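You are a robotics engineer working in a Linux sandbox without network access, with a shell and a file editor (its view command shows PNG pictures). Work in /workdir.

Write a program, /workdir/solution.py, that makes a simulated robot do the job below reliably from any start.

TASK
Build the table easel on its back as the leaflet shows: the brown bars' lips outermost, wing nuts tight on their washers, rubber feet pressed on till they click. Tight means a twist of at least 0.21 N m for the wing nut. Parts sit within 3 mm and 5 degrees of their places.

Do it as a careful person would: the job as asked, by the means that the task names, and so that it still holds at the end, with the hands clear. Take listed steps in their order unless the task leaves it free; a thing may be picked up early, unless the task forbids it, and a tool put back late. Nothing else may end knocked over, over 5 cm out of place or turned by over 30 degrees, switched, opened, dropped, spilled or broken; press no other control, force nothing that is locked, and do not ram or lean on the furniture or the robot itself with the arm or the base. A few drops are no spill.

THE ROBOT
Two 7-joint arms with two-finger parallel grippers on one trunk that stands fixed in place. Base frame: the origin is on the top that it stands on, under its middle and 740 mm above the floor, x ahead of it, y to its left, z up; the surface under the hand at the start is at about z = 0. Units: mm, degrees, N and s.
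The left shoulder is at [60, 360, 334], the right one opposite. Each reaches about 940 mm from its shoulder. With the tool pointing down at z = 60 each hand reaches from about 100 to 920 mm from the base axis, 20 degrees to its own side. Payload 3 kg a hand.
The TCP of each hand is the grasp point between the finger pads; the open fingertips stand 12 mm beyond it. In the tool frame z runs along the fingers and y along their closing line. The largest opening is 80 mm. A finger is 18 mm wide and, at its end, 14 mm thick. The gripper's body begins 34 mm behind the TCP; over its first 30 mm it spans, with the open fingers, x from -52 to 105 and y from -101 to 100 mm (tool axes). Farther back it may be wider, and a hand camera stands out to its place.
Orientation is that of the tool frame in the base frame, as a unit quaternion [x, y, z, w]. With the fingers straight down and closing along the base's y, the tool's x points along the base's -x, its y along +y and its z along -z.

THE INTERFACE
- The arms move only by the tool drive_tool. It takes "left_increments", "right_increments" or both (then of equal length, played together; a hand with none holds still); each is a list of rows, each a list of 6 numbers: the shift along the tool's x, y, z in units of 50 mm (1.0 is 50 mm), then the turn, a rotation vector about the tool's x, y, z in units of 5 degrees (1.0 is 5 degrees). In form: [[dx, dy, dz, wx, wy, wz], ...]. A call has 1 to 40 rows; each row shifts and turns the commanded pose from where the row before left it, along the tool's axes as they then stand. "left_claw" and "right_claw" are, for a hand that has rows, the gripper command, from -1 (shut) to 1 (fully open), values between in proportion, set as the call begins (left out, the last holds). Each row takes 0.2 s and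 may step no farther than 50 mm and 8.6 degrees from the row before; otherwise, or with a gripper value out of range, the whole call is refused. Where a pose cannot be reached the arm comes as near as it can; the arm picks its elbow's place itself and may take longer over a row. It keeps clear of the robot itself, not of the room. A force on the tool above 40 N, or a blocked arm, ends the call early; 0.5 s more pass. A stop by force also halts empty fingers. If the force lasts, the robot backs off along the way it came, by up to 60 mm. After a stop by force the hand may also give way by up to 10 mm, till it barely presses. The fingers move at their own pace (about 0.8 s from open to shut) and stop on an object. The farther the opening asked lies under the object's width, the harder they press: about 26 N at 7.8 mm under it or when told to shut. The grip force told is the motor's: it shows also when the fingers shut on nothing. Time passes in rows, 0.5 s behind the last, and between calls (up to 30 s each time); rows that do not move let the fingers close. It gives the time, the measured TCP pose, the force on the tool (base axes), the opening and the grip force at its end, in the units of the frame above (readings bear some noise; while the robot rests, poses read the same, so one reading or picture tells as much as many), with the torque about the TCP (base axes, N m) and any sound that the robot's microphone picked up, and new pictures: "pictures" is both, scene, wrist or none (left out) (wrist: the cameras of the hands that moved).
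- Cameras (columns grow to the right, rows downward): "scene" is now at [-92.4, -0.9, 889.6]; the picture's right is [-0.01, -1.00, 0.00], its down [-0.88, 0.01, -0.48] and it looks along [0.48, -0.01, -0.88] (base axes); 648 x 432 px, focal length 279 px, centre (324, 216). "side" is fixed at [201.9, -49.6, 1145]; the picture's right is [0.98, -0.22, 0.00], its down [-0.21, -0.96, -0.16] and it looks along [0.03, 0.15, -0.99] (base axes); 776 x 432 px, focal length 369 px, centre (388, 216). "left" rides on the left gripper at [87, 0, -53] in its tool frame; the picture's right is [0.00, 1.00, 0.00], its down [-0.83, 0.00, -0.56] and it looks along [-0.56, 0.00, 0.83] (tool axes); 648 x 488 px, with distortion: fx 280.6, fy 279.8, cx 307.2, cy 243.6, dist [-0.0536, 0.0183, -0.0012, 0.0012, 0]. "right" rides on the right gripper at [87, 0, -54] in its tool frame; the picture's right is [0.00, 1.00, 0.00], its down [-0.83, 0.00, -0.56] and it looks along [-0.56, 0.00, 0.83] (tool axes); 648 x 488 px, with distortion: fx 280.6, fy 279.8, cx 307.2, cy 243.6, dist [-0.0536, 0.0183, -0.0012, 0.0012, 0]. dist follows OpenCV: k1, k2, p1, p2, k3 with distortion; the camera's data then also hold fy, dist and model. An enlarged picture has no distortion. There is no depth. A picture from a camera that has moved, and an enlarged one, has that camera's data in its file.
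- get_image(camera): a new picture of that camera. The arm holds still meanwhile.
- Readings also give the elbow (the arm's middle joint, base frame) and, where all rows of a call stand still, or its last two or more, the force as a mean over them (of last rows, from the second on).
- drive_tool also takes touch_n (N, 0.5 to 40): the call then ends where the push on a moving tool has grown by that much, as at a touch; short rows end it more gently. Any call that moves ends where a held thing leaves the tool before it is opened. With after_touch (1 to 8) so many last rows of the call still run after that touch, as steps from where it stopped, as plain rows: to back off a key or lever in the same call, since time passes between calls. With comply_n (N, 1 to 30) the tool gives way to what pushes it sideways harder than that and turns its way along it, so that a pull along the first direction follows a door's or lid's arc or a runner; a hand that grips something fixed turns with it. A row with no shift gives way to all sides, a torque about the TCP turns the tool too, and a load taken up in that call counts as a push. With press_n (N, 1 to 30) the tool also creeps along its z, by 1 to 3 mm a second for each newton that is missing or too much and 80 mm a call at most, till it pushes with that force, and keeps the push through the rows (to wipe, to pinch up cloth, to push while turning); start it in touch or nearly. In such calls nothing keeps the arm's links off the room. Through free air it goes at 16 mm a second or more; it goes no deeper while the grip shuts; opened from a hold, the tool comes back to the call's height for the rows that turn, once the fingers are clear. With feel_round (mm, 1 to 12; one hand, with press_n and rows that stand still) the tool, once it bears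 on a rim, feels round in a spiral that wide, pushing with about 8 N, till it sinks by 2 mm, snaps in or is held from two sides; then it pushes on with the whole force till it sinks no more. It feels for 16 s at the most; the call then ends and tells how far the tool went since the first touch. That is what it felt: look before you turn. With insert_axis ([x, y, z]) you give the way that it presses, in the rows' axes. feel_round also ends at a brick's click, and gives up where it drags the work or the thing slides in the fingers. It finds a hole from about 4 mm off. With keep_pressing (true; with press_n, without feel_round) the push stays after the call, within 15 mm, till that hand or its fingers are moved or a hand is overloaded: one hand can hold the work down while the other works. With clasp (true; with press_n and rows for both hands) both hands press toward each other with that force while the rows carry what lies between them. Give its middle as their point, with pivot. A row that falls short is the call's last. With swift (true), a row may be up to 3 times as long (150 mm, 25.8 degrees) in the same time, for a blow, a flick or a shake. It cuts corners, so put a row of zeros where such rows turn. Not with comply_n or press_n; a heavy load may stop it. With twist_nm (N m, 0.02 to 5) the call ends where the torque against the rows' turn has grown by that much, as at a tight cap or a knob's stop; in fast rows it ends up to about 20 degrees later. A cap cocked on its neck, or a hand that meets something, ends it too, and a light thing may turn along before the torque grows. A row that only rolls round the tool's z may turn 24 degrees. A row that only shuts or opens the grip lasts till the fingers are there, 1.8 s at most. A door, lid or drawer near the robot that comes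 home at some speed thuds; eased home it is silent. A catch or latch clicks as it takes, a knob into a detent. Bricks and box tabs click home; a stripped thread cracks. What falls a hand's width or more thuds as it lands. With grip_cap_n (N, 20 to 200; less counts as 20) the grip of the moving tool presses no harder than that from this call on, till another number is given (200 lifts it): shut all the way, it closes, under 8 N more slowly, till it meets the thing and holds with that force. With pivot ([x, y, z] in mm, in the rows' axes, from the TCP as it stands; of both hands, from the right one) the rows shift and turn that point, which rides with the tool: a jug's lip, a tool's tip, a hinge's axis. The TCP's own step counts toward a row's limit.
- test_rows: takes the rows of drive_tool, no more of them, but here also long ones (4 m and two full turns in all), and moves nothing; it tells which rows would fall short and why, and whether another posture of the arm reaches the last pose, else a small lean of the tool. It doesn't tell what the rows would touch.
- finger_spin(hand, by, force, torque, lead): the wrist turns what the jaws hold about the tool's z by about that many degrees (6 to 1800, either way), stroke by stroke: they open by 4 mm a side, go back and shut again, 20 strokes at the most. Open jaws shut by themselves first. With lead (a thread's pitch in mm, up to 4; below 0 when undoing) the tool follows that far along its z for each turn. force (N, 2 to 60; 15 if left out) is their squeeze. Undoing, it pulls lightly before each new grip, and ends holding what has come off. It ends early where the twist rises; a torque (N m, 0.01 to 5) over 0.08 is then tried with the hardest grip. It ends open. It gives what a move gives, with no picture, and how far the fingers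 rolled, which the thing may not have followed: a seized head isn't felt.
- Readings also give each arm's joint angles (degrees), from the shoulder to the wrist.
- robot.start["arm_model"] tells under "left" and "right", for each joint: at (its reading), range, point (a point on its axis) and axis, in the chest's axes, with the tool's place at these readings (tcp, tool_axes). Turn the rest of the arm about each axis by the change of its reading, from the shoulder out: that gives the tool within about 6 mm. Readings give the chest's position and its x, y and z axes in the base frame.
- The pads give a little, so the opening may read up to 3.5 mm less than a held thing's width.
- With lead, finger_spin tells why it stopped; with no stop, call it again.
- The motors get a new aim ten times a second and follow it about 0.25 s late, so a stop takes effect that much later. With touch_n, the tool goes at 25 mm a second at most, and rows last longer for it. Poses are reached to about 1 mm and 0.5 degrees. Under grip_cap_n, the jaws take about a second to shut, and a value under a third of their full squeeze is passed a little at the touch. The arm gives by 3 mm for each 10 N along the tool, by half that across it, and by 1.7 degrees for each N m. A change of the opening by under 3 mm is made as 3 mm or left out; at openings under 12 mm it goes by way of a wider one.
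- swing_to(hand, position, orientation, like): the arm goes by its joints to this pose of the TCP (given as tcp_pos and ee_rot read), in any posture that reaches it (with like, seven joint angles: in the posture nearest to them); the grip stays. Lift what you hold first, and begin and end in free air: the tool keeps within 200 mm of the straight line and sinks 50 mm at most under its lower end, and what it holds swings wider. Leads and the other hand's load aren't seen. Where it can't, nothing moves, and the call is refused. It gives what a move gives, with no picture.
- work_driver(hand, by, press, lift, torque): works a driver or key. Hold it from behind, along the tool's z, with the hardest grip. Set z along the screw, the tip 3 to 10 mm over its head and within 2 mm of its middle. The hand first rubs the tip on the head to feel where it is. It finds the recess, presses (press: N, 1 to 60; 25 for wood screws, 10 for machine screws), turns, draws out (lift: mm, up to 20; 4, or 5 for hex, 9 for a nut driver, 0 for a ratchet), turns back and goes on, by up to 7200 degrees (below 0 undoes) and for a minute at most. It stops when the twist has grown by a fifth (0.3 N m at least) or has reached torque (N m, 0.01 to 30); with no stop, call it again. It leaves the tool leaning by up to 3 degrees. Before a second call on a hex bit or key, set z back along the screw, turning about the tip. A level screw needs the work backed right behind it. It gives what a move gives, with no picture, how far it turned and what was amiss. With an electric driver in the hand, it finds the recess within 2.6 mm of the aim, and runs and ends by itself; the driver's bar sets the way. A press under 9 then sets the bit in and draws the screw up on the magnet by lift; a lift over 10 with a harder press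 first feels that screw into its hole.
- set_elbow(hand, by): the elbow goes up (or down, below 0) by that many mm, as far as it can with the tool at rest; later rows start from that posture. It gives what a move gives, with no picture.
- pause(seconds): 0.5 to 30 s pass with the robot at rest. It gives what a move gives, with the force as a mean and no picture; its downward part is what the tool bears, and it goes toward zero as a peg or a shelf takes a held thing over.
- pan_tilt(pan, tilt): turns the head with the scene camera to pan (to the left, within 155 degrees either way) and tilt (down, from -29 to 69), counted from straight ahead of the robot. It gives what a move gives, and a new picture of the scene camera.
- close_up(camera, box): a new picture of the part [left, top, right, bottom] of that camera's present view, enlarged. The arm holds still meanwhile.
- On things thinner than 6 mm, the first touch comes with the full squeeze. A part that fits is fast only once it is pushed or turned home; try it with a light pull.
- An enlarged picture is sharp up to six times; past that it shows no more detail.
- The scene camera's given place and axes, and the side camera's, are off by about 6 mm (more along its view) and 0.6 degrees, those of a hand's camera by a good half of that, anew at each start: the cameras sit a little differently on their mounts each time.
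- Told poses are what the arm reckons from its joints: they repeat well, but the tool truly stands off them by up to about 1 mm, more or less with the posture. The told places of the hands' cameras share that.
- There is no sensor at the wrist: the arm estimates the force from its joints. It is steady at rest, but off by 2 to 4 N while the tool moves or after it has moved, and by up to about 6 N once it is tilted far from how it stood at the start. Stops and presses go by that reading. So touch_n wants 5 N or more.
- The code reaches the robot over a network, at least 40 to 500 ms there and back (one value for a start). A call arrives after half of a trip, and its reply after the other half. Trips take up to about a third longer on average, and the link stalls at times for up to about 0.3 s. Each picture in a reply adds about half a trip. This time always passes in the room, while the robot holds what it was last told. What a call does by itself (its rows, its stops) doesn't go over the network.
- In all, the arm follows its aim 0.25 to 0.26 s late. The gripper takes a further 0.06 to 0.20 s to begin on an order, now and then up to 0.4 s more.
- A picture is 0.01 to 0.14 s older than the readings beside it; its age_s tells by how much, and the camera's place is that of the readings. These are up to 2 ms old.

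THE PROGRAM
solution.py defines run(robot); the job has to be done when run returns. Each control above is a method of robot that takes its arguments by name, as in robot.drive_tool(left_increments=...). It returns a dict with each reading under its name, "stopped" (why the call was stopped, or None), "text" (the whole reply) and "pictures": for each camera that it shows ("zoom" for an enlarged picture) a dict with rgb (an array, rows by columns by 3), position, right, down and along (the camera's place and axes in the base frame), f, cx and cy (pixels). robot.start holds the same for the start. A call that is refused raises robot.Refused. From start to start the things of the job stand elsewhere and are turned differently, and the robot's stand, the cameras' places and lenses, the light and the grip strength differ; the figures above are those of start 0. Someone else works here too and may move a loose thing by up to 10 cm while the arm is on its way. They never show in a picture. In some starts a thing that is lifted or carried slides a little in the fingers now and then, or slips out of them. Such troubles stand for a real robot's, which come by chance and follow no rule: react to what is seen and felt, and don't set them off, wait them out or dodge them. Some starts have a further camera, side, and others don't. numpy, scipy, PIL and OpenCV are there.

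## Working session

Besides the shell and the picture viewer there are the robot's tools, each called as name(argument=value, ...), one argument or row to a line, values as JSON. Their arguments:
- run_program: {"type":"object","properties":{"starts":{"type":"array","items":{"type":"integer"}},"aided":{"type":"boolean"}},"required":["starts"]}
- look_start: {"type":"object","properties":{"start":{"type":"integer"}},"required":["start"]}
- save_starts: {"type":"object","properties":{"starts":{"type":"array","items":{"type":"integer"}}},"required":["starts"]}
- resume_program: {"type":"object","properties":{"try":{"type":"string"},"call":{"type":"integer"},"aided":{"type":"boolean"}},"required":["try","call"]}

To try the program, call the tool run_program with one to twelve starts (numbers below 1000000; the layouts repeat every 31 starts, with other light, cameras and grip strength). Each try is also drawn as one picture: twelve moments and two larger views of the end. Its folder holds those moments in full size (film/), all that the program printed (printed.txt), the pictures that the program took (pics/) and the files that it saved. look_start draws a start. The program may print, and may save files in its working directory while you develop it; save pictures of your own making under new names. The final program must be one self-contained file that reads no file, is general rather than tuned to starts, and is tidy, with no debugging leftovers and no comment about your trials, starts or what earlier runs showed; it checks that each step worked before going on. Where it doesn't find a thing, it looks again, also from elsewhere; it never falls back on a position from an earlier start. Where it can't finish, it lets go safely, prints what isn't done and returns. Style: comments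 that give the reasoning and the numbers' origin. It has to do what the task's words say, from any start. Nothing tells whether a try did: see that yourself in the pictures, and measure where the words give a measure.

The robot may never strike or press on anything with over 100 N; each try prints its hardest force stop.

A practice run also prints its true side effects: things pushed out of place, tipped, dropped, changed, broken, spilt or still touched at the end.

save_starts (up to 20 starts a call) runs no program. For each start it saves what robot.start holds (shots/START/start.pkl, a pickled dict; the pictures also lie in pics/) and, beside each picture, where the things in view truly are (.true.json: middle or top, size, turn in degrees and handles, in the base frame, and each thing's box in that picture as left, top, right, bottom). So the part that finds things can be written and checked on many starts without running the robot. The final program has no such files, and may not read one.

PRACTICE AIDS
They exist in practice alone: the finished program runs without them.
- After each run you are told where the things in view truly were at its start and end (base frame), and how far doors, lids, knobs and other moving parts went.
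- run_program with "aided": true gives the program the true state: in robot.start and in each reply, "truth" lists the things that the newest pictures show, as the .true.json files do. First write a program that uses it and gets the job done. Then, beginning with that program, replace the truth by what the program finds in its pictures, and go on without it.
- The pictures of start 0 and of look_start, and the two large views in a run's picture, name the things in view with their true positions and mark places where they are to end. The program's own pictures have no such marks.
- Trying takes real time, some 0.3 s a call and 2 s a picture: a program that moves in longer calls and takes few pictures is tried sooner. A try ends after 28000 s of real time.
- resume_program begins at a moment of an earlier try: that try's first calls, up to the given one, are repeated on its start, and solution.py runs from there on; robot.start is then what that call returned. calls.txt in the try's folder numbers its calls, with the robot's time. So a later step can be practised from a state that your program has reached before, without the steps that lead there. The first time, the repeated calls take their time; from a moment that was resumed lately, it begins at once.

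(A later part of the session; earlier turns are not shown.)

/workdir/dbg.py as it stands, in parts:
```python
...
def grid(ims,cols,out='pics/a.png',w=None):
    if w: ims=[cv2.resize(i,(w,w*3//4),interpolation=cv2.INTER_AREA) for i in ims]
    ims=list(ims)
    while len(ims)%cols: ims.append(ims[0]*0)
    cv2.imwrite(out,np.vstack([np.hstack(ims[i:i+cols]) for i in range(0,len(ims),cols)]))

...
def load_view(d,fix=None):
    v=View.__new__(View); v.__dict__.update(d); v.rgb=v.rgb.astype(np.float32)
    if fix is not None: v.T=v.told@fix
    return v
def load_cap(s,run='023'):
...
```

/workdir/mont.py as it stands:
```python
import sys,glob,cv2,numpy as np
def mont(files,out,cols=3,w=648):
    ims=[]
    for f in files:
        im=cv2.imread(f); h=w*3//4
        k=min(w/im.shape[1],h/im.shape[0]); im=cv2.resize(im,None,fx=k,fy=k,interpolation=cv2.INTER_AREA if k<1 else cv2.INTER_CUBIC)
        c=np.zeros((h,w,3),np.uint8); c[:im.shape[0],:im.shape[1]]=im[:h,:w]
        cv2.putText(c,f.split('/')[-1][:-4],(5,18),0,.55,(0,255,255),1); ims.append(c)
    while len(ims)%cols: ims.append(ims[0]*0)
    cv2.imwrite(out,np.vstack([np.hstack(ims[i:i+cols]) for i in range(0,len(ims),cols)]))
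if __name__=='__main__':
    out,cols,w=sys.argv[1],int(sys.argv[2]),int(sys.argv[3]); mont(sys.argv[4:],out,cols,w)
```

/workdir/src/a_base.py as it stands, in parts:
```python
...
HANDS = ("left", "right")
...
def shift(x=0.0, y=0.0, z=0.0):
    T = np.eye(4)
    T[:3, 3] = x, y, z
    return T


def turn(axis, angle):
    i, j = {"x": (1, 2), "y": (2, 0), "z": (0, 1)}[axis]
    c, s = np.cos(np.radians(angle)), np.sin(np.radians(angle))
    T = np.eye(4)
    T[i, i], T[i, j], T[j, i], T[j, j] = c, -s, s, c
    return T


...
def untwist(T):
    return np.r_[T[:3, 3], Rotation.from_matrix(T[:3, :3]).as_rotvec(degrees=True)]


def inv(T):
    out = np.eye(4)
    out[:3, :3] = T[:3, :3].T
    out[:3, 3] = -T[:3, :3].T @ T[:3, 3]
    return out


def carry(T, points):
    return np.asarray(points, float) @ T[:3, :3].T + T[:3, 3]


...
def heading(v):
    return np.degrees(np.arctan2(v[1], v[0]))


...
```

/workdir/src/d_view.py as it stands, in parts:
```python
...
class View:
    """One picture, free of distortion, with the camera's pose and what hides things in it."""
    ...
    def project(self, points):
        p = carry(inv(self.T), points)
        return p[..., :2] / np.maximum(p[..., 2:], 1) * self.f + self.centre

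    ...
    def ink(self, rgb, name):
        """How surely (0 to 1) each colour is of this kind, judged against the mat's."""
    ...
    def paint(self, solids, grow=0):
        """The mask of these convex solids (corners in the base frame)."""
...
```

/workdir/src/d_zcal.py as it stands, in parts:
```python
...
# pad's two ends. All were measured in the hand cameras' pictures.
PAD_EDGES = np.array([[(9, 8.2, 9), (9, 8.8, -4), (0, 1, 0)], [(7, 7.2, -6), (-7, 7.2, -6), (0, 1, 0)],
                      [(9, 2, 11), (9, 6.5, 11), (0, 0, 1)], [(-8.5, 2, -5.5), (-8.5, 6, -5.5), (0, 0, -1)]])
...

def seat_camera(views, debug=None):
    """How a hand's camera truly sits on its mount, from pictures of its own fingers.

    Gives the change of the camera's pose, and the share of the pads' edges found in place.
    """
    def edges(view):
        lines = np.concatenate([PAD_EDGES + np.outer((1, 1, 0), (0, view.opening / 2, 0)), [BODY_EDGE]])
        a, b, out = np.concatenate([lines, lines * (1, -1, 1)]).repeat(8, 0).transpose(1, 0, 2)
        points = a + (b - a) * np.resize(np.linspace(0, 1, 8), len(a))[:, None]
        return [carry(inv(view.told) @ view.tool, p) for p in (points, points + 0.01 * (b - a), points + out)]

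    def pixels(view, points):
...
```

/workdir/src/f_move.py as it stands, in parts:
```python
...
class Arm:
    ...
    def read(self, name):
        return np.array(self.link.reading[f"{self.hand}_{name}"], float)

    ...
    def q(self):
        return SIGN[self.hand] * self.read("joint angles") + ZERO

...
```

```bash
cd /workdir; cat > t2.py <<'E'
exec(open('dbg.py').read())
for s in (0,3):
    c=load_cap(s)
    for v in c['survey']+c['cal']+c['pads']:
        m=inv(v.tool)@v.told
        print(s,v.hand,untwist(m),v.f,v.centre,v.opening)
E
python t2.py; cat runs/023_start0/pics/*right.json | head -c 900; ls runs/023_start0/pics | head
```

```text
0 left [ 85.6   -1.1  -53.32 -26.84 -26.65  87.09] [269.8 269.8] [308.  241.7] 80.0
0 left [ 85.66  -0.43 -53.06 -26.79 -26.84  87.02] [269.8 269.8] [308.  241.7] 80.0
0 left [ 86.05  -0.64 -53.24 -26.75 -26.77  87.03] [269.8 269.8] [308.  241.7] 80.0
0 right [ 85.85   0.27 -53.4  -26.61 -26.86  87.22] [269.8 269.8] [308.  241.7] 80.0
0 right [ 86.15   0.06 -53.26 -26.86 -26.68  87.1 ] [269.8 269.8] [308.  241.7] 80.0
0 right [ 85.89   0.16 -53.15 -26.86 -26.68  87.13] [269.8 269.8] [308.  241.7] 80.0
0 right [ 85.84   0.56 -53.08 -26.85 -26.64  87.16] [269.8 269.8] [308.  241.7] 80.0
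0 right [ 85.99   0.56 -53.17 -26.72 -26.74  87.01] [353.8 353.8] [326.9 273.4] 29.8
0 right [ 86.64  -0.73 -53.05 -26.88 -26.73  86.98] [400.6 400.6] [325.  312.4] 29.8
0 right [ 87.22   0.02 -53.2  -26.72 -26.86  87.09] [463.5 463.5] [326.6 280.8] 29.8
0 right [ 86.35   0.41 -53.14 -26.7  -26.73  86.9 ] [400.4 400.4] [326.5 313.9] 29.8
0 left [ 85.7   -0.02 -53.28 -26.77 -26.8   87.04] [578.5 578.5] [325.8 344.7] 30.4
0 left [ 87.    -1.22 -53.19 -26.88 -26.65  87.27] [465.5 465.5] [320.4 278.3] 30.4
0 left [ 85.85  -0.   -53.06 -26.72 -26.82  87.08] [460.3 460.3] [321.6 415.2] 30.4
0 right [ 85.68  -0.5  -53.07 -26.74 -26.77  87.06] [702.1 702.1] [330.2 -36.7] 29.8
0 right [ 87.25   0.16 -53.3  -26.69 -26.87  87.1 ] [702.1 702.1] [330.2 -36.7] 29.8
0 left [ 87.02  -1.03 -53.19 -26.86 -26.66  87.36] [698.7 698.7] [321.1 -36.4] 30.4
0 left [ 85.79   0.08 -53.06 -26.71 -26.82  87.07] [698.7 698.7] [321.1 -36.4] 30.4
3 left [ 86.48  -1.16 -52.84 -26.75 -26.77  87.09] [269.8 269.8] [308.  241.7] 79.9
3 left [ 87.34  -0.76 -52.72 -26.67 -27.02  87.05] [269.8 269.8] [308.  241.7] 79.9
3 left [ 86.74  -0.79 -52.83 -26.69 -26.95  87.06] [269.8 269.8] [308.  241.7] 79.9
3 right [ 85.55   0.64 -53.38 -26.61 -27.05  87.09] [269.8 269.8] [308.  241.7] 79.9
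3 right [ 85.77  -0.1  -53.34 -26.57 -26.89  86.98] [269.8 269.8] [308.  241.7] 79.9
3 right [ 85.77  -0.55 -53.34 -26.77 -26.7   87.12] [269.8 269.8] [308.  241.7] 79.9
3 right [ 85.48  -0.12 -52.68 -26.76 -26.89  87.06] [269.8 269.8] [308.  241.7] 79.9
3 right [ 86.75  -0.94 -52.86 -26.79 -26.91  87.04] [354.9 354.9] [326.3 273. ] 30.1
3 right [ 87.26  -0.33 -53.18 -26.89 -26.75  87.22] [402. 402.] [322.  311.9] 30.1
3 right [ 86.95   0.59 -52.82 -26.94 -26.74  87.12] [463.5 463.5] [323.1 282.5] 30.1
3 right [ 86.16  -0.5  -53.26 -26.75 -26.72  86.96] [402. 402.] [324.2 311.9] 30.1
3 left [ 86.03  -0.84 -53.11 -26.73 -27.11  87.06] [583.9 583.9] [324.7 341.3] 30.2
3 left [ 87.46   0.66 -52.78 -26.65 -26.76  87.1 ] [465.3 465.3] [322.2 278.4] 30.2
3 left [ 86.4   -1.26 -53.19 -26.93 -26.98  86.92] [460.3 460.3] [325.9 415.2] 30.2
3 right [ 86.78  -1.16 -52.87 -26.83 -26.96  87.1 ] [699. 699.] [323.6 -34.1] 30.1
3 right [ 86.9    0.67 -52.92 -26.91 -26.76  87.2 ] [699. 699.] [323.6 -34.1] 30.1
3 left [ 87.46   0.66 -52.78 -26.64 -26.77  87.13] [702.1 702.1] [319.8 -41.7] 30.2
3 left [ 86.34  -1.34 -53.19 -26.93 -26.98  86.91] [702.1 702.1] [319.8 -41.7] 30.2
{"position": [483.2, -264.2, 358.2], "right": [-0.0006, 1.0, 0.0004], "down": [0.8275, 0.0003, 0.5614], "along": [0.5614, 0.0006, -0.8275], "f": 280.6, "cx": 307.2, "cy": 243.6, "fy": 279.8, "dist": [-0.0536, 0.0183, -0.0012, 0.0012, 0], "model": "radial", "age_s": 0.038}{"position": [337.4, -799.7, 479.8], "right": [0.0038, 1.0, -0.0], "down": [0.9704, -0.0037, 0.2418], "along": [0.2418, -0.0009, -0.9704], "f": 280.6, "cx": 307.2, "cy": 243.6, "fy": 279.8, "dist": [-0.0536, 0.0183, -0.0012, 0.0012, 0], "model": "radial", "age_s": 0.04}{"position": [337.4, -589.4, 479.5], "right": [0.0045, 1.0, 0.0002], "down": [0.9703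, -0.0045, 0.2421], "along": [0.2421, -0.0009, -0.9703], "f": 280.6, "cx": 307.2, "cy": 243.6, "fy": 279.8, "dist": [-0.0536, 0.0183, -0.0012, 0.0012, 0], "model": "radial", "age_s": 0.031}{"position": [337.8, -358.9, 479.3], "right": [0.0048, 1.0, 0.0003], "down": [0.9703,000_left.json
000_left.png
000_right.json
000_right.png
000_scene.json
000_scene.png
000_side.json
000_side.png
005_zoom.json
005_zoom.png
```

```bash
cd /workdir; cat > t2.py <<'E'
exec(open('dbg.py').read())
for s in range(6):
    st=pickle.load(open(f'shots/{s}/start.pkl','rb'))
    for h in HANDS:
        T=shift(*st[h+'_tcp_pos']); T[:3,:3]=Rotation.from_quat(st[h+'_ee_rot']).as_matrix()
        v=View(st['pictures'][h]); print(s,h,untwist(inv(T)@v.told),v.f,v.centre,st[h+'_tcp_pos'],st[h+'_ee_rot'],st['pictures'][h]['position'])
E
python t2.py; grep -n "close_up" ex/h.py | head; grep -n "def view" -A14 ex/h.py
```

```text
0 left [ 86.21  -0.63 -52.73 -26.82 -26.82  87.07] [280.6 279.8] [306.7 243.1] [532.2, 272.9, 274.2] [-0.001, 1.0, 0.0, -0.001] [446.1 272.1 327.1]
0 right [ 86.1    0.5  -53.2  -26.77 -26.73  87.06] [280.6 279.8] [306.7 243.1] [569.3, -264.7, 305.0] [0.0, 1.0, 0.0, 0.0] [ 483.2 -264.2  358.2]
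1 left [ 87.6   -0.32 -53.1  -26.8  -26.78  87.14] [280.6 279.8] [306.7 243.1] [516.3, -92.4, 344.7] [-0.001, 1.0, 0.0, 0.0] [428.7 -92.9 397.8]
1 right [ 86.3   -0.17 -53.2  -26.82 -26.81  87.04] [280.6 279.8] [306.7 243.1] [379.4, -457.1, 313.9] [0.001, 1.0, 0.001, 0.0] [ 293.1 -457.2  367.1]
2 left [ 86.29   1.1  -53.27 -26.78 -26.71  87.17] [280.6 279.8] [306.7 243.1] [598.0, 228.4, 337.9] [0.0, 1.0, 0.0, 0.001] [511.6 229.5 391. ]
2 right [ 87.4    0.2  -53.2  -26.83 -26.71  87.16] [280.6 279.8] [306.7 243.1] [559.5, -234.3, 268.9] [0.0, 1.0, 0.0, 0.0] [ 472.1 -234.1  322.1]
3 left [ 87.    -0.8  -52.9  -26.71 -26.88  87.  ] [280.6 279.8] [306.7 243.1] [497.7, 451.2, 291.2] [0.0, 1.0, 0.0, 0.0] [410.7 450.4 344.1]
3 right [ 86.    -0.2  -53.   -26.74 -26.89  87.03] [280.6 279.8] [306.7 243.1] [558.0, -44.8, 309.5] [0.0, 1.0, 0.0, 0.0] [472.  -45.  362.5]
4 left [ 85.89   0.84 -52.77 -26.82 -26.76  87.19] [280.6 279.8] [306.7 243.1] [549.1, -31.4, 254.9] [-0.002, 1.0, 0.0, 0.001] [463.1 -30.9 307.5]
4 right [ 87.3    0.3  -52.8  -26.88 -26.73  87.13] [280.6 279.8] [306.7 243.1] [68.9, -779.9, 297.2] [0.0, 1.0, 0.0, 0.0] [ -18.4 -779.6  350. ]
5 left [ 86.4   -1.1  -52.9  -26.75 -26.84  87.05] [280.6 279.8] [306.7 243.1] [547.4, 116.6, 245.4] [0.0, 1.0, 0.0, 0.0] [461.  115.5 298.3]
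5 right [ 86.4    0.7  -52.8  -26.73 -26.78  87.01] [280.6 279.8] [306.7 243.1] [502.2, -285.8, 253.9] [0.0, 1.0, 0.0, 0.0] [ 415.8 -285.1  306.7]
45:        r=s.r.close_up(camera=h,box=[int(u-w),int(v-w*.75),int(u+w),int(v+w*.75)]); s.n+=1
49:    def view(s,h,P,half,fix=np.eye(4),tag='',mat=None):
50-        return View(s.zoom(h,P,half,tag),fix,mat,s.pose(h),s.last[h+'_opening'])
51-    def eye(s,P,yaw,dist,tilt=0):
52-        T=down((0,0,0),yaw,tilt); C=T@CAM; d=C[:3,2]-.3*C[:3,1]; d/=norm(d)
53-        return shift(*(np.array(P)-d*dist-C[:3,3]))@T
54-def run(robot):
55-    x=X(robot)
56-    try: main(x)
57-    except Exception:
58-        import traceback; x.log(traceback.format_exc())
59-    print('\n'*3000)
```

```bash
cd /workdir; cat > t2.py <<'E'
exec(open('dbg.py').read())
M0=np.array([86.7,0,-53.05])
for s in (0,5):
    c=load_cap(s)
    for v in c['survey']+c['cal']+c['pads']:
        d=v.told[:3,3]-carry(v.tool,M0)
        print(s,v.hand,v.tool[:3,3],'%4.0f'%heading(v.tool[:,0]),'base diff',d,'tool diff',v.tool[:3,:3].T@d,v.q.round())
E
python t2.py
```

```text
0 left [398.9 560.  399.3] -180 base diff [ 1.13 -1.1  -0.12] tool diff [-1.1  -1.1  -0.27] [   8.  -19.   16. -126.   12.   89.   65.]
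0 left [399.3 328.8 400.1]  180 base diff [ 0.98 -0.44 -0.34] tool diff [-1.04 -0.43 -0.01] [  -2.  -26.   -2. -132.   -2.   86.   42.]
0 left [400.8 100.  401. ]  180 base diff [ 0.68 -0.64 -0.04] tool diff [-0.65 -0.64 -0.19] [ -12.  -13.  -18. -120.  -14.   90.   18.]
0 right [ 399.7 -800.1  400.1] -180 base diff [0.92 0.27 0.03] tool diff [-0.85  0.27 -0.35] [-21.   9. -28. -97. -11.  91.  -3.]
0 right [ 399.9 -589.6  399.8]  180 base diff [0.59 0.06 0.01] tool diff [-0.55  0.06 -0.21] [ -11.  -16.  -16. -123.  -13.   89.   21.]
0 right [ 400.1 -359.2  399.8]  180 base diff [ 0.79  0.16 -0.19] tool diff [-0.81  0.16 -0.1 ] [  -1.  -26.    1. -132.    0.   86.   45.]
0 right [ 400.4 -129.2  400.7]  180 base diff [ 0.82  0.56 -0.27] tool diff [-0.86  0.56 -0.03] [  10.  -16.   18. -123.   13.   89.   69.]
0 right [203.9 134.2 134.6] -106 base diff [-0.34  0.84  0.12] tool diff [-0.71  0.56 -0.12] [  36.   17.   36. -134.  -18.  146.   57.]
0 right [215.4 140.6 169. ]  -36 base diff [0.39 0.63 0.  ] tool diff [-0.06 -0.73 -0.  ] [  22.   16.   50. -132.  -20.  141.  -12.]
0 right [241.9 170.3 185. ]   34 base diff [0.45 0.27 0.15] tool diff [ 0.52  0.02 -0.15] [  24.   20.   48. -124.  -21.  135.  -83.]
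0 right [197.9 142.1 169.1] -157 base diff [0.16 0.52 0.09] tool diff [-0.35  0.41 -0.09] [  50.   11.   24. -133.   -8.  142.  102.]
0 left [227.6 116.9 262.6]  125 base diff [ 0.56 -0.85 -0.12] tool diff [-1.   -0.02 -0.23] [ -32.  -30.  -23. -154.  -10.  106.   54.]
0 left [204.4 102.5 185.5]  -95 base diff [ 1.19 -0.41  0.14] tool diff [ 0.3  -1.22 -0.14] [ -16.  -47.  -57. -170.  -50.  128.  -66.]
0 left [220.3 125.6 253.6]  124 base diff [ 0.48 -0.71  0.01] tool diff [-0.85 -0.   -0.01] [ -36.  -47.  -22. -170.  -20.  123.   60.]
0 right [203.9 134.2 134.6] -106 base diff [0.76 0.84 0.02] tool diff [-1.02 -0.5  -0.02] [  36.   17.   36. -134.  -18.  146.   57.]
0 right [241.9 170.3 185. ]   34 base diff [0.55 0.17 0.25] tool diff [ 0.55  0.16 -0.25] [  24.   20.   48. -124.  -21.  135.  -83.]
0 left [204.4 102.5 185.5]  -95 base diff [ 0.99 -0.41  0.14] tool diff [ 0.32 -1.03 -0.14] [ -16.  -47.  -57. -170.  -50.  128.  -66.]
0 left [220.3 125.6 253.6]  124 base diff [ 0.58 -0.71  0.01] tool diff [-0.91  0.08 -0.01] [ -36.  -47.  -22. -170.  -20.  123.   60.]
5 left [399.6 560.1 400. ]  180 base diff [ 1.08 -0.92  0.26] tool diff [-0.93 -0.91 -0.61] [  23.  -18.    2. -125.    9.   89.   69.]
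5 left [399.9 329.3 399.9] -180 base diff [ 0.58 -0.6  -0.04] tool diff [-0.56 -0.6  -0.16] [  11.  -26.  -13. -132.   -5.   86.   46.]
5 left [400.2  99.3 399.7]  180 base diff [ 0.78 -0.78 -0.04] tool diff [-0.75 -0.78 -0.23] [   3.  -15.  -32. -120.  -16.   89.   20.]
5 right [ 400.3 -800.7  399.6] -180 base diff [0.43 0.66 0.28] tool diff [-0.31  0.66 -0.41] [-20.   9. -30. -97. -10.  92.  -3.]
5 right [ 400.  -589.8  399.7] -180 base diff [ 0.43  0.75 -0.42] tool diff [-0.55  0.75  0.25] [ -10.  -16.  -18. -123.  -13.   89.   21.]
5 right [ 400.3 -359.6  399.1]  180 base diff [ 0.43 -0.    0.28] tool diff [-0.31 -0.01 -0.41] [   0.  -26.   -0. -132.   -0.   87.   45.]
5 right [ 399.4 -129.1  399.7]  180 base diff [ 0.83 -0.03 -0.12] tool diff [-0.82 -0.03 -0.17] [  11.  -16.   17. -123.   13.   89.   69.]
5 right [269.1  93.4 262.2] -115 base diff [ 0.63  0.2  -0.37] tool diff [-0.54 -0.49  0.19] [  30.   10.   36. -116.   -5.  104.   49.]
5 right [249.5  49.1 133.9] -115 base diff [0.65 0.36 0.15] tool diff [-0.6  -0.44 -0.15] [  29.    6.   35. -147.   -8.  152.   51.]
5 right [262.2  53.7 168.9]  -45 base diff [-0.1   0.04  0.14] tool diff [-0.1   0.04 -0.14] [  24.    2.   40. -145.   -2.  146.  -25.]
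5 right [294.   79.4 185.4]   26 base diff [ 0.32  0.19 -0.1 ] tool diff [ 0.37 -0.03  0.1 ] [  20.    6.   42. -137.   -7.  141.  -94.]
5 right [245.   58.1 168.6] -165 base diff [0.43 0.36 0.49] tool diff [-0.51  0.23 -0.49] [  31.    1.   35. -146.   -1.  146.   97.]
5 right [265.3  83.3 253.7] -114 base diff [-0.11  0.66 -0.1 ] tool diff [-0.56  0.37  0.1 ] [  32.   -5.   33. -136.    4.  132.   42.]
5 left [273.3  31.2 261.9]  123 base diff [ 0.74 -0.75 -0.05] tool diff [-0.98  0.21 -0.31] [ -14.  -13.  -42. -138.   -8.  108.   52.]
5 left [249.   71.6 134.6]  123 base diff [ 0.47 -0.46  0.2 ] tool diff [-0.64  0.15 -0.2 ] [ -18.  -13.  -44. -166.  -21.  155.   60.]
5 left [245.2  58.4 169. ] -167 base diff [ 0.69 -0.83 -0.18] tool diff [-0.49 -0.96  0.18] [ -52.  -16.   -7. -164.   -3.  148.  -24.]
5 left [249.6  18.8 186.1]  -97 base diff [ 0.27 -0.73 -0.06] tool diff [ 0.69 -0.36  0.06] [  -0.  -25.  -65. -155.  -35.  138.  -73.]
5 left [258.2  70.8 169.1]   73 base diff [ 0.06 -0.94  0.03] tool diff [-0.88  0.34 -0.03] [ -34.  -17.  -25. -164.  -14.  148.  106.]
5 left [268.4  40.4 253.2]  123 base diff [ 0.64 -0.46  0.56] tool diff [-0.74  0.28 -0.55] [ -24.  -27.  -34. -154.  -19.  130.   59.]
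5 right [249.5  49.1 133.9] -115 base diff [0.65 0.36 0.05] tool diff [-0.6  -0.44 -0.05] [  29.    6.   35. -147.   -8.  152.   51.]
5 right [294.   79.4 185.4]   26 base diff [ 0.32  0.09 -0.1 ] tool diff [0.32 0.06 0.1 ] [  20.    6.   42. -137.   -7.  141.  -94.]
5 right [265.3  83.3 253.7] -114 base diff [-0.21  0.66 -0.2 ] tool diff [-0.52  0.46  0.2 ] [  32.   -5.   33. -136.    4.  132.   42.]
5 left [249.   71.6 134.6]  123 base diff [ 0.47 -0.46  0.1 ] tool diff [-0.64  0.15 -0.1 ] [ -18.  -13.  -44. -166.  -21.  155.   60.]
5 left [249.6  18.8 186.1]  -97 base diff [ 0.37 -0.73 -0.06] tool diff [ 0.68 -0.46  0.06] [  -0.  -25.  -65. -155.  -35.  138.  -73.]
5 left [268.4  40.4 253.2]  123 base diff [ 0.74 -0.36  0.56] tool diff [-0.71  0.42 -0.55] [ -24.  -27.  -34. -154.  -19.  130.   59.]
```

```bash
cd /workdir
python - <<'E'
s=open('dbg.py').read()
s=s.replace("    if fix is not None: v.T=v.told@fix\n","    M=shift(86.7,0,-53.05)@turn('y',-34.15)@turn('z',90); v.tool0=v.tool; v.tool=v.told@inv(M)\n    if fix is not None: v.T=v.told@fix\n")
open('dbg.py','w').write(s)
E
python -c "
exec(open('dbg.py').read())
print(untwist(shift(86.7,0,-53.05)@turn('y',-34.15)@turn('z',90)))"; time python t.py
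```

```text
[ 86.7    0.   -53.05 -26.75 -26.75  87.08]
[[[  8.64   9.64   9.     8.99   9.53  -4.  ]
  [  7.     8.11  -5.7   -7.     8.11  -5.66]
  [  7.88   2.    10.66   7.93   6.5   10.7 ]
  [ -8.75   2.    -5.14  -8.8    6.    -5.23]
  [ 15.72  42.   -34.56  15.95  62.   -34.63]]

 [[  8.52   9.66   9.     8.99   9.48  -4.  ]
  [  7.     8.08  -5.72  -7.     8.06  -5.74]
  [  7.82   2.    10.64   7.9    6.5   10.67]
  [ -8.78   2.    -5.19  -8.85   6.    -5.26]
  [ 15.65  42.   -34.62  15.93  62.   -34.8 ]]]
[[-0.01  0.    0.04  0.01  0.   -0.    0.    0.05  0.01 -0.01]
 [-0.   -0.   -0.05  0.     nan  0.    0.   -0.05  0.01   nan]]
[[0.05 0.04 0.1  0.1  0.09 0.05 0.06 0.09 0.07 0.15]
 [0.05 0.05 0.09 0.12  nan 0.06 0.05 0.08 0.28  nan]]
(0, 'left') [80.0, 30.4] [-0.18  0.01  0.07  0.14  0.16 -0.06] [ 0.02  0.01 -0.01 -0.01] [ 0.01 -0.02]
(0, 'right') [80.0, 29.8] [ 0.39 -0.15  0.2  -0.02 -0.13 -0.06] [ 0.03  0.02 -0.04 -0.02] [0.02 0.  ]
(2, 'left') [80.2, 30.0] [-0.01 -0.63 -0.07 -0.1  -0.05 -0.03] [ 0.04  0.03 -0.09 -0.08] [nan nan]
(2, 'right') [80.2, 30.0] [ 0.19 -0.77 -0.11 -0.16 -0.01  0.09] [ 0.06  0.07 -0.1  -0.12] [0.01 0.22]
(3, 'left') [79.9, 30.2] [-0.07  0.18  0.24  0.11  0.2  -0.03] [-0.03 -0.01  0.07  0.04] [-0.02  0.16]
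(3, 'right') [79.9, 30.1] [ 0.22  0.39  0.19  0.12 -0.11 -0.04] [-0.04 -0.02  0.07  0.05] [-0.01  0.07]
(4, 'right') [80.0, 29.8] [-0.32 -0.23 -0.14 -0.04 -0.05  0.14] [-0.02  0.01  0.01 -0.  ] [nan nan]
(5, 'left') [80.0, 30.2] [-0.04  0.55 -0.03  0.15  0.11 -0.01] [-0.03  0.01  0.02 -0.01] [-0.02  0.02]
(5, 'right') [80.0, 29.8] [ 0.08  0.14 -0.16  0.07  0.03  0.06] [-0.01 -0.03  0.01  0.02] [ 0.   -0.02]
(6, 'left') [80.0, 30.4] [-0.16 -0.19  0.07 -0.02  0.08  0.05] [-0.01  0.   -0.02 -0.  ] [ 0.01 -0.06]
(7, 'left') [79.9, 29.7] [ 0.39  0.19 -0.21  0.07 -0.1  -0.1 ] [-0.02 -0.01  0.    0.01] [nan nan]
(7, 'right') [79.9, 30.0] [-0.03  0.32 -0.54  0.06  0.11 -0.  ] [-0.02 -0.03  0.03  0.03] [ 0.   -0.04]
(8, 'right') [80.0, 30.1] [ 0.39 -0.11 -0.21 -0.04  0.04  0.  ] [ 0.02  0.01 -0.03 -0.02] [nan nan]
(9, 'left') [80.0, 29.8] [ 0.12 -0.14 -0.15  0.01  0.02 -0.08] [-0.02 -0.   -0.03 -0.03] [-0.07  0.11]
(9, 'right') [80.0, 29.6] [ 0.49 -0.31  0.2  -0.    0.01  0.01] [-0.   -0.02  0.03  0.04] [ 0.05 -0.02]
(10, 'right') [80.2, 30.4] [ 0.34 -0.52  0.47 -0.07 -0.1   0.13] [0.   0.01 0.01 0.02] [0.02 0.06]
(11, 'right') [80.0, 30.0] [ 0.94 -0.24 -0.   -0.04 -0.08 -0.04] [ 0.01 -0.02 -0.02 -0.01] [nan nan]
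real	0m13.789s
user	0m17.240s
sys	0m0.291s
```

```bash
cd /workdir; python - <<'E'
s=open('src/d_zcal.py').read()
a=s.index('PAD_EDGES = '); b=s.index('\n\n\ndef seat_camera')
s=s[:a]+'''PAD_EDGES = np.array([[(8.6, 9.65, 9), (9, 9.5, -4), (0, 1, 0)], [(7, 8.1, -5.7), (-7, 8.1, -5.7), (0, 1, 0)],
                      [(7.9, 2, 10.67), (7.9, 6.5, 10.67), (0, 0, 1)], [(-8.8, 2, -5.17), (-8.8, 6, -5.25), (0, 0, -1)]])
BODY_EDGE = np.array([(15.7, 42, -34.6), (15.9, 62, -34.7), (0, 0, 1)])'''+s[b:]
open('src/d_zcal.py','w').write(s)
E
cat > t.py <<'E'
exec(open('dbg.py').read())
FX=pickle.load(open('fixes023.pkl','rb'))
M=shift(86.7,0,-53.05)@turn('y',-34.15)@turn('z',90)
out={}
for s in range(12):
    c=load_cap(s)
    for h in HANDS:
        sv=[v for v in c['survey'] if v.hand==h]; p=[v for v in c['pads'] if v.hand==h]
        R=[seat_camera([v]+p[i%2:][:1]) for i,v in enumerate(sv)]
        V=np.array([untwist(M@f@inv(M)) for f,q in R])
        print(s,h,len(p),np.round([q for f,q in R],2),V.mean(0),'sd',V.std(0),V.mean(0)-untwist(M@FX[s,h][0]@inv(M)) if (s,h) in FX else '')
        out[s,h]=R[-1][0]
pickle.dump(out,open('seat023.pkl','wb'))
E
time python t.py
```

```text
0 left 2 [0.98 1.   0.98] [-1.2  -4.   -2.4   0.16 -0.16 -0.08] sd [0.03 0.01 0.   0.01 0.02 0.06] [-0.16 -0.    0.06  0.09  0.19 -0.01]
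0 right 2 [0.93 1.   0.94 1.  ] [ 1.01  1.77 -6.84 -0.24 -0.24 -0.2 ] sd [0.03 0.01 0.04 0.02 0.23 0.05] [ 0.49 -0.18  0.19 -0.05 -0.32 -0.05]
1 left 0 [0.98 1.   0.88] [-1.64 -0.72 -1.55  0.22 -0.12  0.05] sd [0.04 0.03 0.   0.04 0.02 0.07] 
1 right 1 [0.98 0.98 0.98 1.  ] [-2.06  0.84 -0.    0.24  0.29  0.17] sd [0.04 0.03 0.02 0.03 0.04 0.12] 
2 left 2 [0.94 0.92 0.99] [-2.63 -1.36  2.09  0.18 -0.05 -0.32] sd [0.05 0.   0.01 0.01 0.1  0.08] [ 0.02 -0.64 -0.09 -0.11 -0.06  0.08]
2 right 2 [0.91 0.98 0.95 1.  ] [ 3.84 -0.36 -3.   -0.12 -0.32 -0.  ] sd [0.01 0.01 0.01 0.01 0.05 0.04] [ 0.2  -0.8  -0.13 -0.2   0.02  0.1 ]
3 left 2 [0.87 0.95 0.91] [ 6.44  0.97 -2.25  0.37  0.05 -0.23] sd [0.03 0.02 0.02 0.02 0.04 0.11] [-0.05  0.19  0.2   0.08  0.17  0.09]
3 right 2 [0.98 1.   0.98 0.99] [ 5.35  0.06 -6.19  0.11  0.14  0.29] sd [0.02 0.02 0.01 0.04 0.09 0.08] [ 0.26  0.34  0.17  0.05 -0.11 -0.16]
4 left 1 [0.91 0.97 0.98] [ 3.27 -0.06 -1.8   0.1   0.02 -0.1 ] sd [0.01 0.   0.02 0.   0.03 0.03] 
4 right 2 [0.88 0.98 0.89 0.93] [-1.53 -2.27  2.71  0.31 -0.13  0.45] sd [0.01 0.01 0.02 0.02 0.03 0.05] [-0.32 -0.27 -0.15 -0.11  0.07  0.08]
5 left 3 [0.95 1.   0.97] [ 1.98 -0.25 -0.28  0.38  0.12 -0.21] sd [0.02 0.02 0.02 0.05 0.01 0.06] [ 0.    0.54 -0.05  0.14  0.12 -0.  ]
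5 right 3 [0.95 0.88 0.99 0.95] [ 0.42  1.12 -0.89 -0.03  0.36 -0.14] sd [0.03 0.01 0.   0.02 0.03 0.05] [ 0.15  0.12 -0.17  0.03 -0.01  0.06]
6 left 2 [0.86 0.95 0.97] [ 2.42 -0.97 -2.71  0.17 -0.17  0.04] sd [0.03 0.01 0.01 0.01 0.02 0.07] [-0.13 -0.21  0.07 -0.08  0.08  0.09]
6 right 1 [1.   0.98 0.95 1.  ] [ 0.6  -0.29 -7.29 -0.31 -1.62 -0.3 ] sd [0.07 0.1  0.03 0.12 0.39 0.17] 
7 left 3 [0.94 0.98 1.  ] [-0.98 -1.8   3.37 -0.25 -0.1  -0.  ] sd [0.04 0.01 0.   0.01 0.09 0.09] [ 0.37  0.18 -0.23  0.05 -0.04 -0.02]
7 right 3 [1. 1. 1. 1.] [-1.97 -1.38 -0.11 -0.24  0.14  0.17] sd [0.03 0.03 0.01 0.03 0.01 0.06] [ 0.02  0.27 -0.55  0.02  0.13 -0.05]
8 left 0 [1. 1. 1.] [-0.72  1.5   0.04  0.22  0.47 -0.19] sd [0.03 0.03 0.01 0.03 0.05 0.1 ] 
8 right 2 [0.98 1.   0.98 1.  ] [0.76 0.24 4.78 0.06 0.17 0.21] sd [0.02 0.   0.01 0.   0.04 0.02] [ 0.41 -0.13 -0.2  -0.09 -0.32 -0.04]
9 left 2 [0.95 1.   1.  ] [-3.   -0.5  -1.46 -0.01 -0.25  0.07] sd [0.02 0.   0.   0.01 0.02 0.04] [ 0.16 -0.15 -0.16 -0.02  0.05 -0.04]
9 right 2 [0.95 1.   0.95 0.99] [ 1.29 -1.61 -2.28 -0.03 -0.12  0.1 ] sd [0.02 0.01 0.01 0.01 0.05 0.07] [ 0.54 -0.35  0.19 -0.07 -0.04 -0.02]
10 left 0 [1.   1.   0.98] [-3.97 -0.72 -1.05  0.1   0.02 -0.12] sd [0.04 0.02 0.01 0.04 0.02 0.09] 
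10 right 3 [0.98 1.   1.   1.  ] [ 2.5   4.51 -2.31  0.15  0.45  0.13] sd [0.02 0.01 0.01 0.01 0.   0.03] [ 0.4  -0.56  0.43 -0.16 -0.21  0.05]
11 left 0 [0.95 0.98 0.94] [-3.86  0.53  1.55 -0.19  0.08  0.03] sd [0.01 0.04 0.   0.06 0.06 0.12] 
11 right 2 [1.   1.   0.99 1.  ] [-1.51  0.87  1.27  0.04 -0.16  0.13] sd [0.02 0.   0.01 0.   0.05 0.03] [ 0.96 -0.26 -0.02 -0.1  -0.16 -0.07]
real	0m5.814s
user	0m6.001s
sys	0m0.275s
```

```bash
cd /workdir
cat > t.py <<'E'
exec(open('dbg.py').read())
best=[]
for f in glob.glob('runs/0[01]*_start0/pics/*_zoom.json'):
    j=json.load(open(f)); 
    R=np.c_[j['right'],j['down'],j['along']]; p=(np.array([242,-220,18])-j['position'])@R
    for y in (-142,-194,-246,-298):
        p=(np.array([242,y,18])-j['position'])@R
        if p[2]>30:
            u=p[:2]/p[2]*j['f']+(j['cx'],j['cy'])
            if 100<u[0]<550 and 100<u[1]<400: best.append((round(p[2]/j['f'],3),f,np.round(j['position']).tolist())); break
for b in sorted(best)[:40]: print(b)
E
python t.py
```

```text
(np.float64(0.078), 'runs/013_start0/pics/211_zoom.json', [231.0, -297.0, 146.0])
(np.float64(0.079), 'runs/009_start0/pics/141_zoom.json', [282.0, -126.0, 121.0])
(np.float64(0.079), 'runs/013_start0/pics/152_zoom.json', [231.0, -142.0, 147.0])
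(np.float64(0.079), 'runs/013_start0/pics/192_zoom.json', [231.0, -245.0, 146.0])
(np.float64(0.08), 'runs/013_start0/pics/171_zoom.json', [231.0, -194.0, 146.0])
(np.float64(0.082), 'runs/004_start0/pics/015_zoom.json', [228.0, -215.0, 154.0])
(np.float64(0.085), 'runs/004_start0/pics/011_zoom.json', [198.0, -220.0, 158.0])
(np.float64(0.107), 'runs/013_start0/pics/194_zoom.json', [189.0, -245.0, 121.0])
(np.float64(0.107), 'runs/013_start0/pics/213_zoom.json', [175.0, -298.0, 115.0])
(np.float64(0.108), 'runs/013_start0/pics/155_zoom.json', [156.0, -140.0, 104.0])
(np.float64(0.108), 'runs/013_start0/pics/173_zoom.json', [156.0, -193.0, 103.0])
(np.float64(0.346), 'runs/004_start0/pics/012_zoom.json', [198.0, -220.0, 158.0])
(np.float64(0.924), 'runs/013_start0/pics/149_zoom.json', [376.0, 41.0, 234.0])
(np.float64(0.964), 'runs/014_start0/pics/274_zoom.json', [405.0, 73.0, 172.0])
(np.float64(1.242), 'runs/019_start0/pics/197_zoom.json', [290.0, 139.0, 279.0])
```

```bash
cd /workdir; python mont.py pics/a.png 2 700 runs/004_start0/pics/012_zoom.png runs/009_start0/pics/141_zoom.png runs/013_start0/pics/152_zoom.png runs/013_start0/pics/155_zoom.png
```

```text
(no output)
```

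View /workdir/pics/a.png

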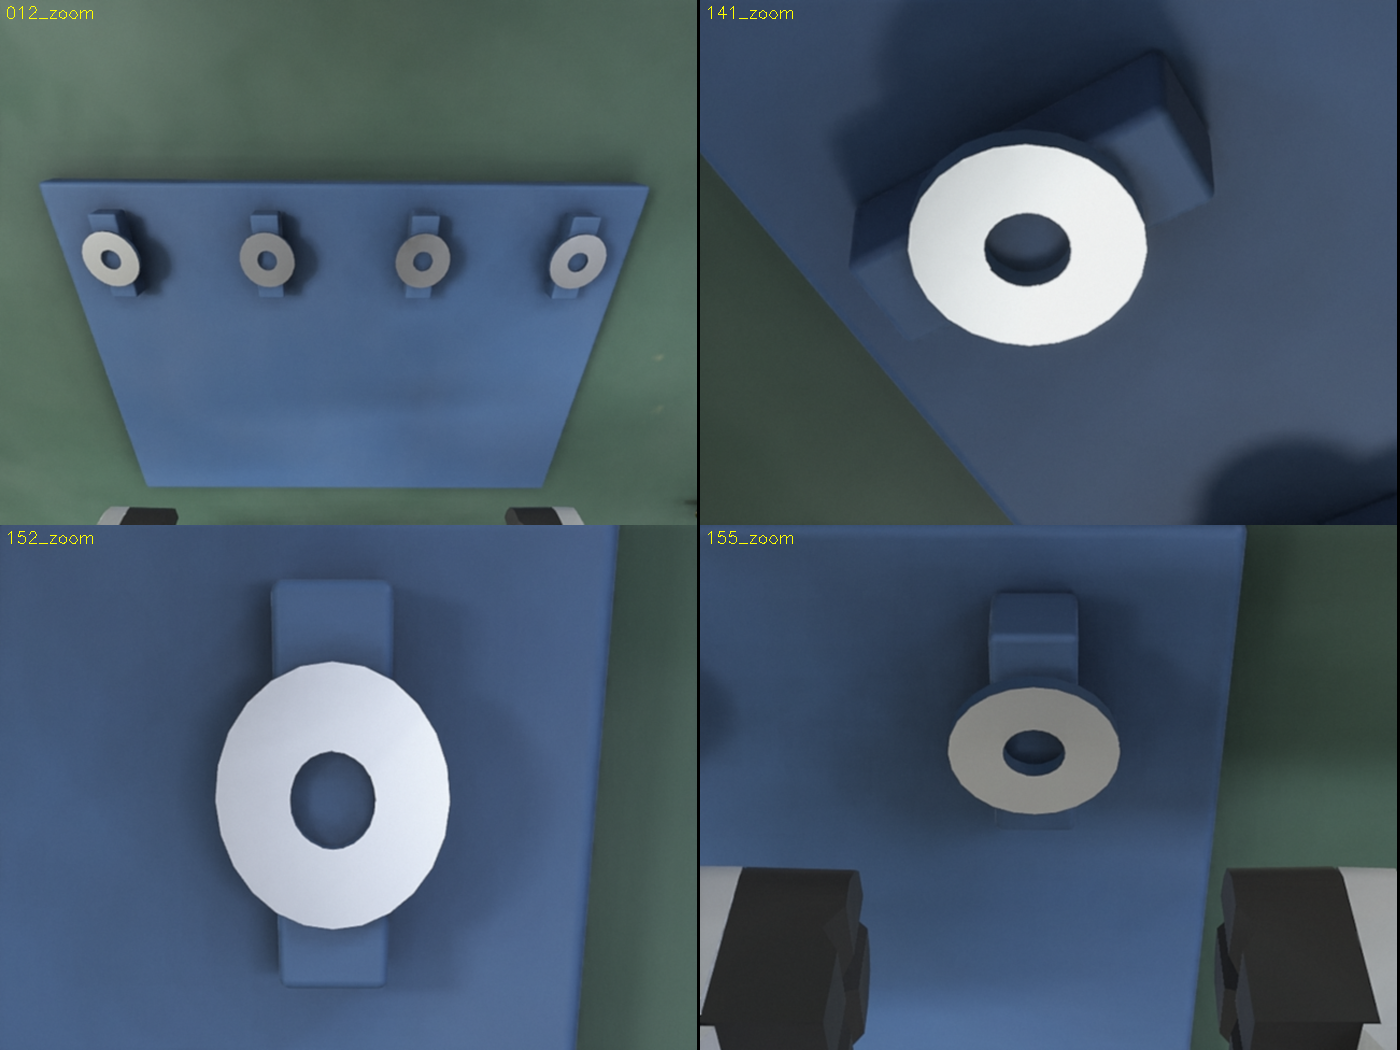

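```bash
cd /workdir; cat > t.py <<'E'
exec(open('dbg.py').read())
FX=pickle.load(open('seat023.pkl','rb'))
ims=[]
for s in (0,1,2,4,5,8,9,11):
    c=load_cap(s)
    X,Y=np.mgrid[-150:850:3,-1100:1100:3]; P=np.dstack([X,Y,0*X]).astype(float)
    seen=np.zeros(X.shape,bool)
    for v in c['survey']:
        v.T=v.told@FX[s,v.hand]
        m=v.ink(cv2.blur(v.rgb,(3,3)),'mat')*(1-v.paint(v.hiders,4))
        px=v.project(P).astype(np.float32)
        seen|=cv2.remap(m.astype(np.float32),px,None,cv2.INTER_LINEAR)>.5
    im=np.uint8(seen)*255
    ims.append(cv2.cvtColor(im[::-1,::-1].copy(),cv2.COLOR_GRAY2BGR))
    cv2.putText(ims[-1],str(s),(10,30),0,1,(0,0,255),2)
grid(ims,2)
E
python t.py
```

```text
(no output)
```

View /workdir/pics/a.png

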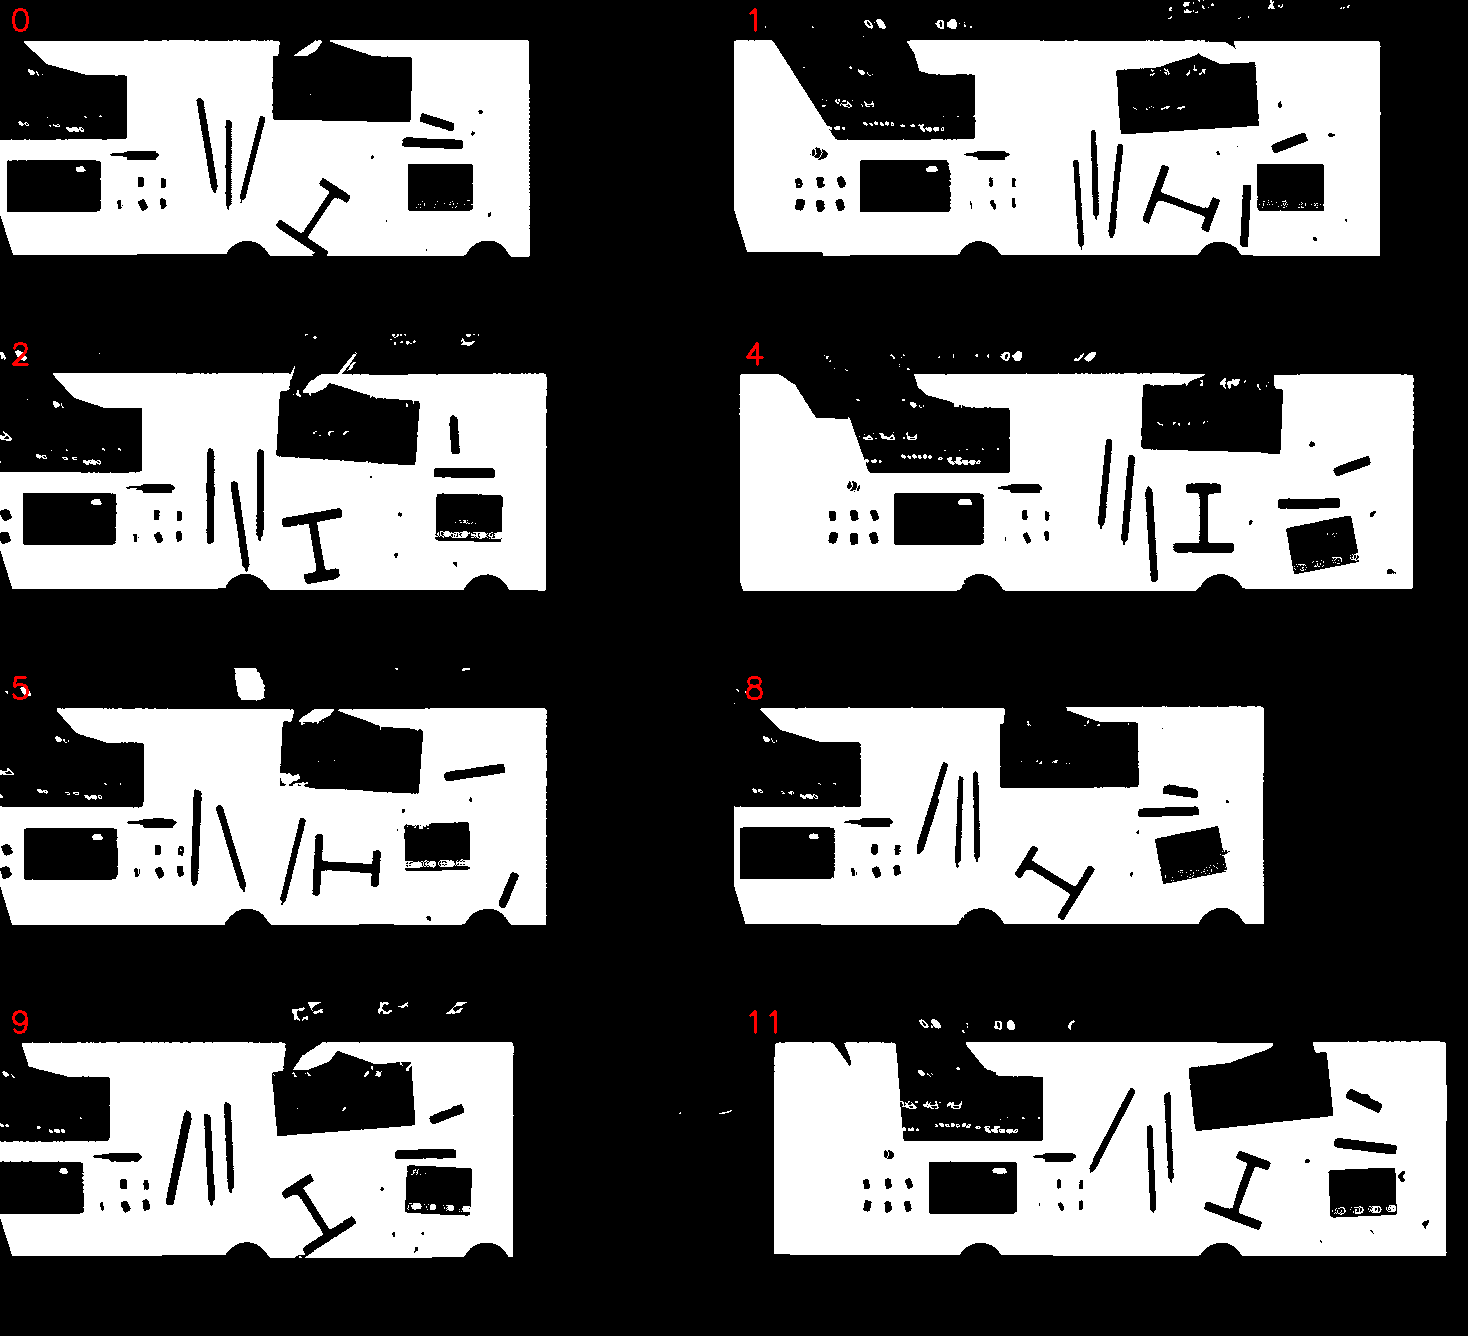

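```bash
cd /workdir; cat > t.py <<'E'
exec(open('dbg.py').read())
ims=[]
for s,i in ((2,6),(5,6),(6,5),(8,6),(11,3),(1,5)):
    c=load_cap(s); v=c['survey'][i]
    rgb=cv2.GaussianBlur(v.rgb,(0,0),.8)
    out=np.zeros_like(rgb)
    out[...,2]=v.ink(rgb,'warm')*255
    out[...,0]=v.ink(rgb,'board')*160
    out[...,1]=v.ink(rgb,'mat')*90
    blk=v.ink(rgb,'black')
    out=out*(1-blk[...,None])+blk[...,None]*255
    ims+= [v.rgb.astype(np.uint8)[:330,100:580,::-1],out.astype(np.uint8)[:330,100:580]]
grid(ims,4)
R=[]
for s in range(31):
    st=pickle.load(open(f'shots/{s}/start.pkl','rb'))
    for h in HANDS:
        T=shift(*st[h+'_tcp_pos']); T[:3,:3]=Rotation.from_quat(st[h+'_ee_rot']).as_matrix()
        R.append(untwist(inv(T)@View(st['pictures'][h]).told))
print(np.mean(R,0),np.std(R,0))
E
python t.py
```

```text
[ 86.65   0.   -53.   -26.8  -26.78  87.06] [0.68 0.56 0.24 0.05 0.06 0.06]
```

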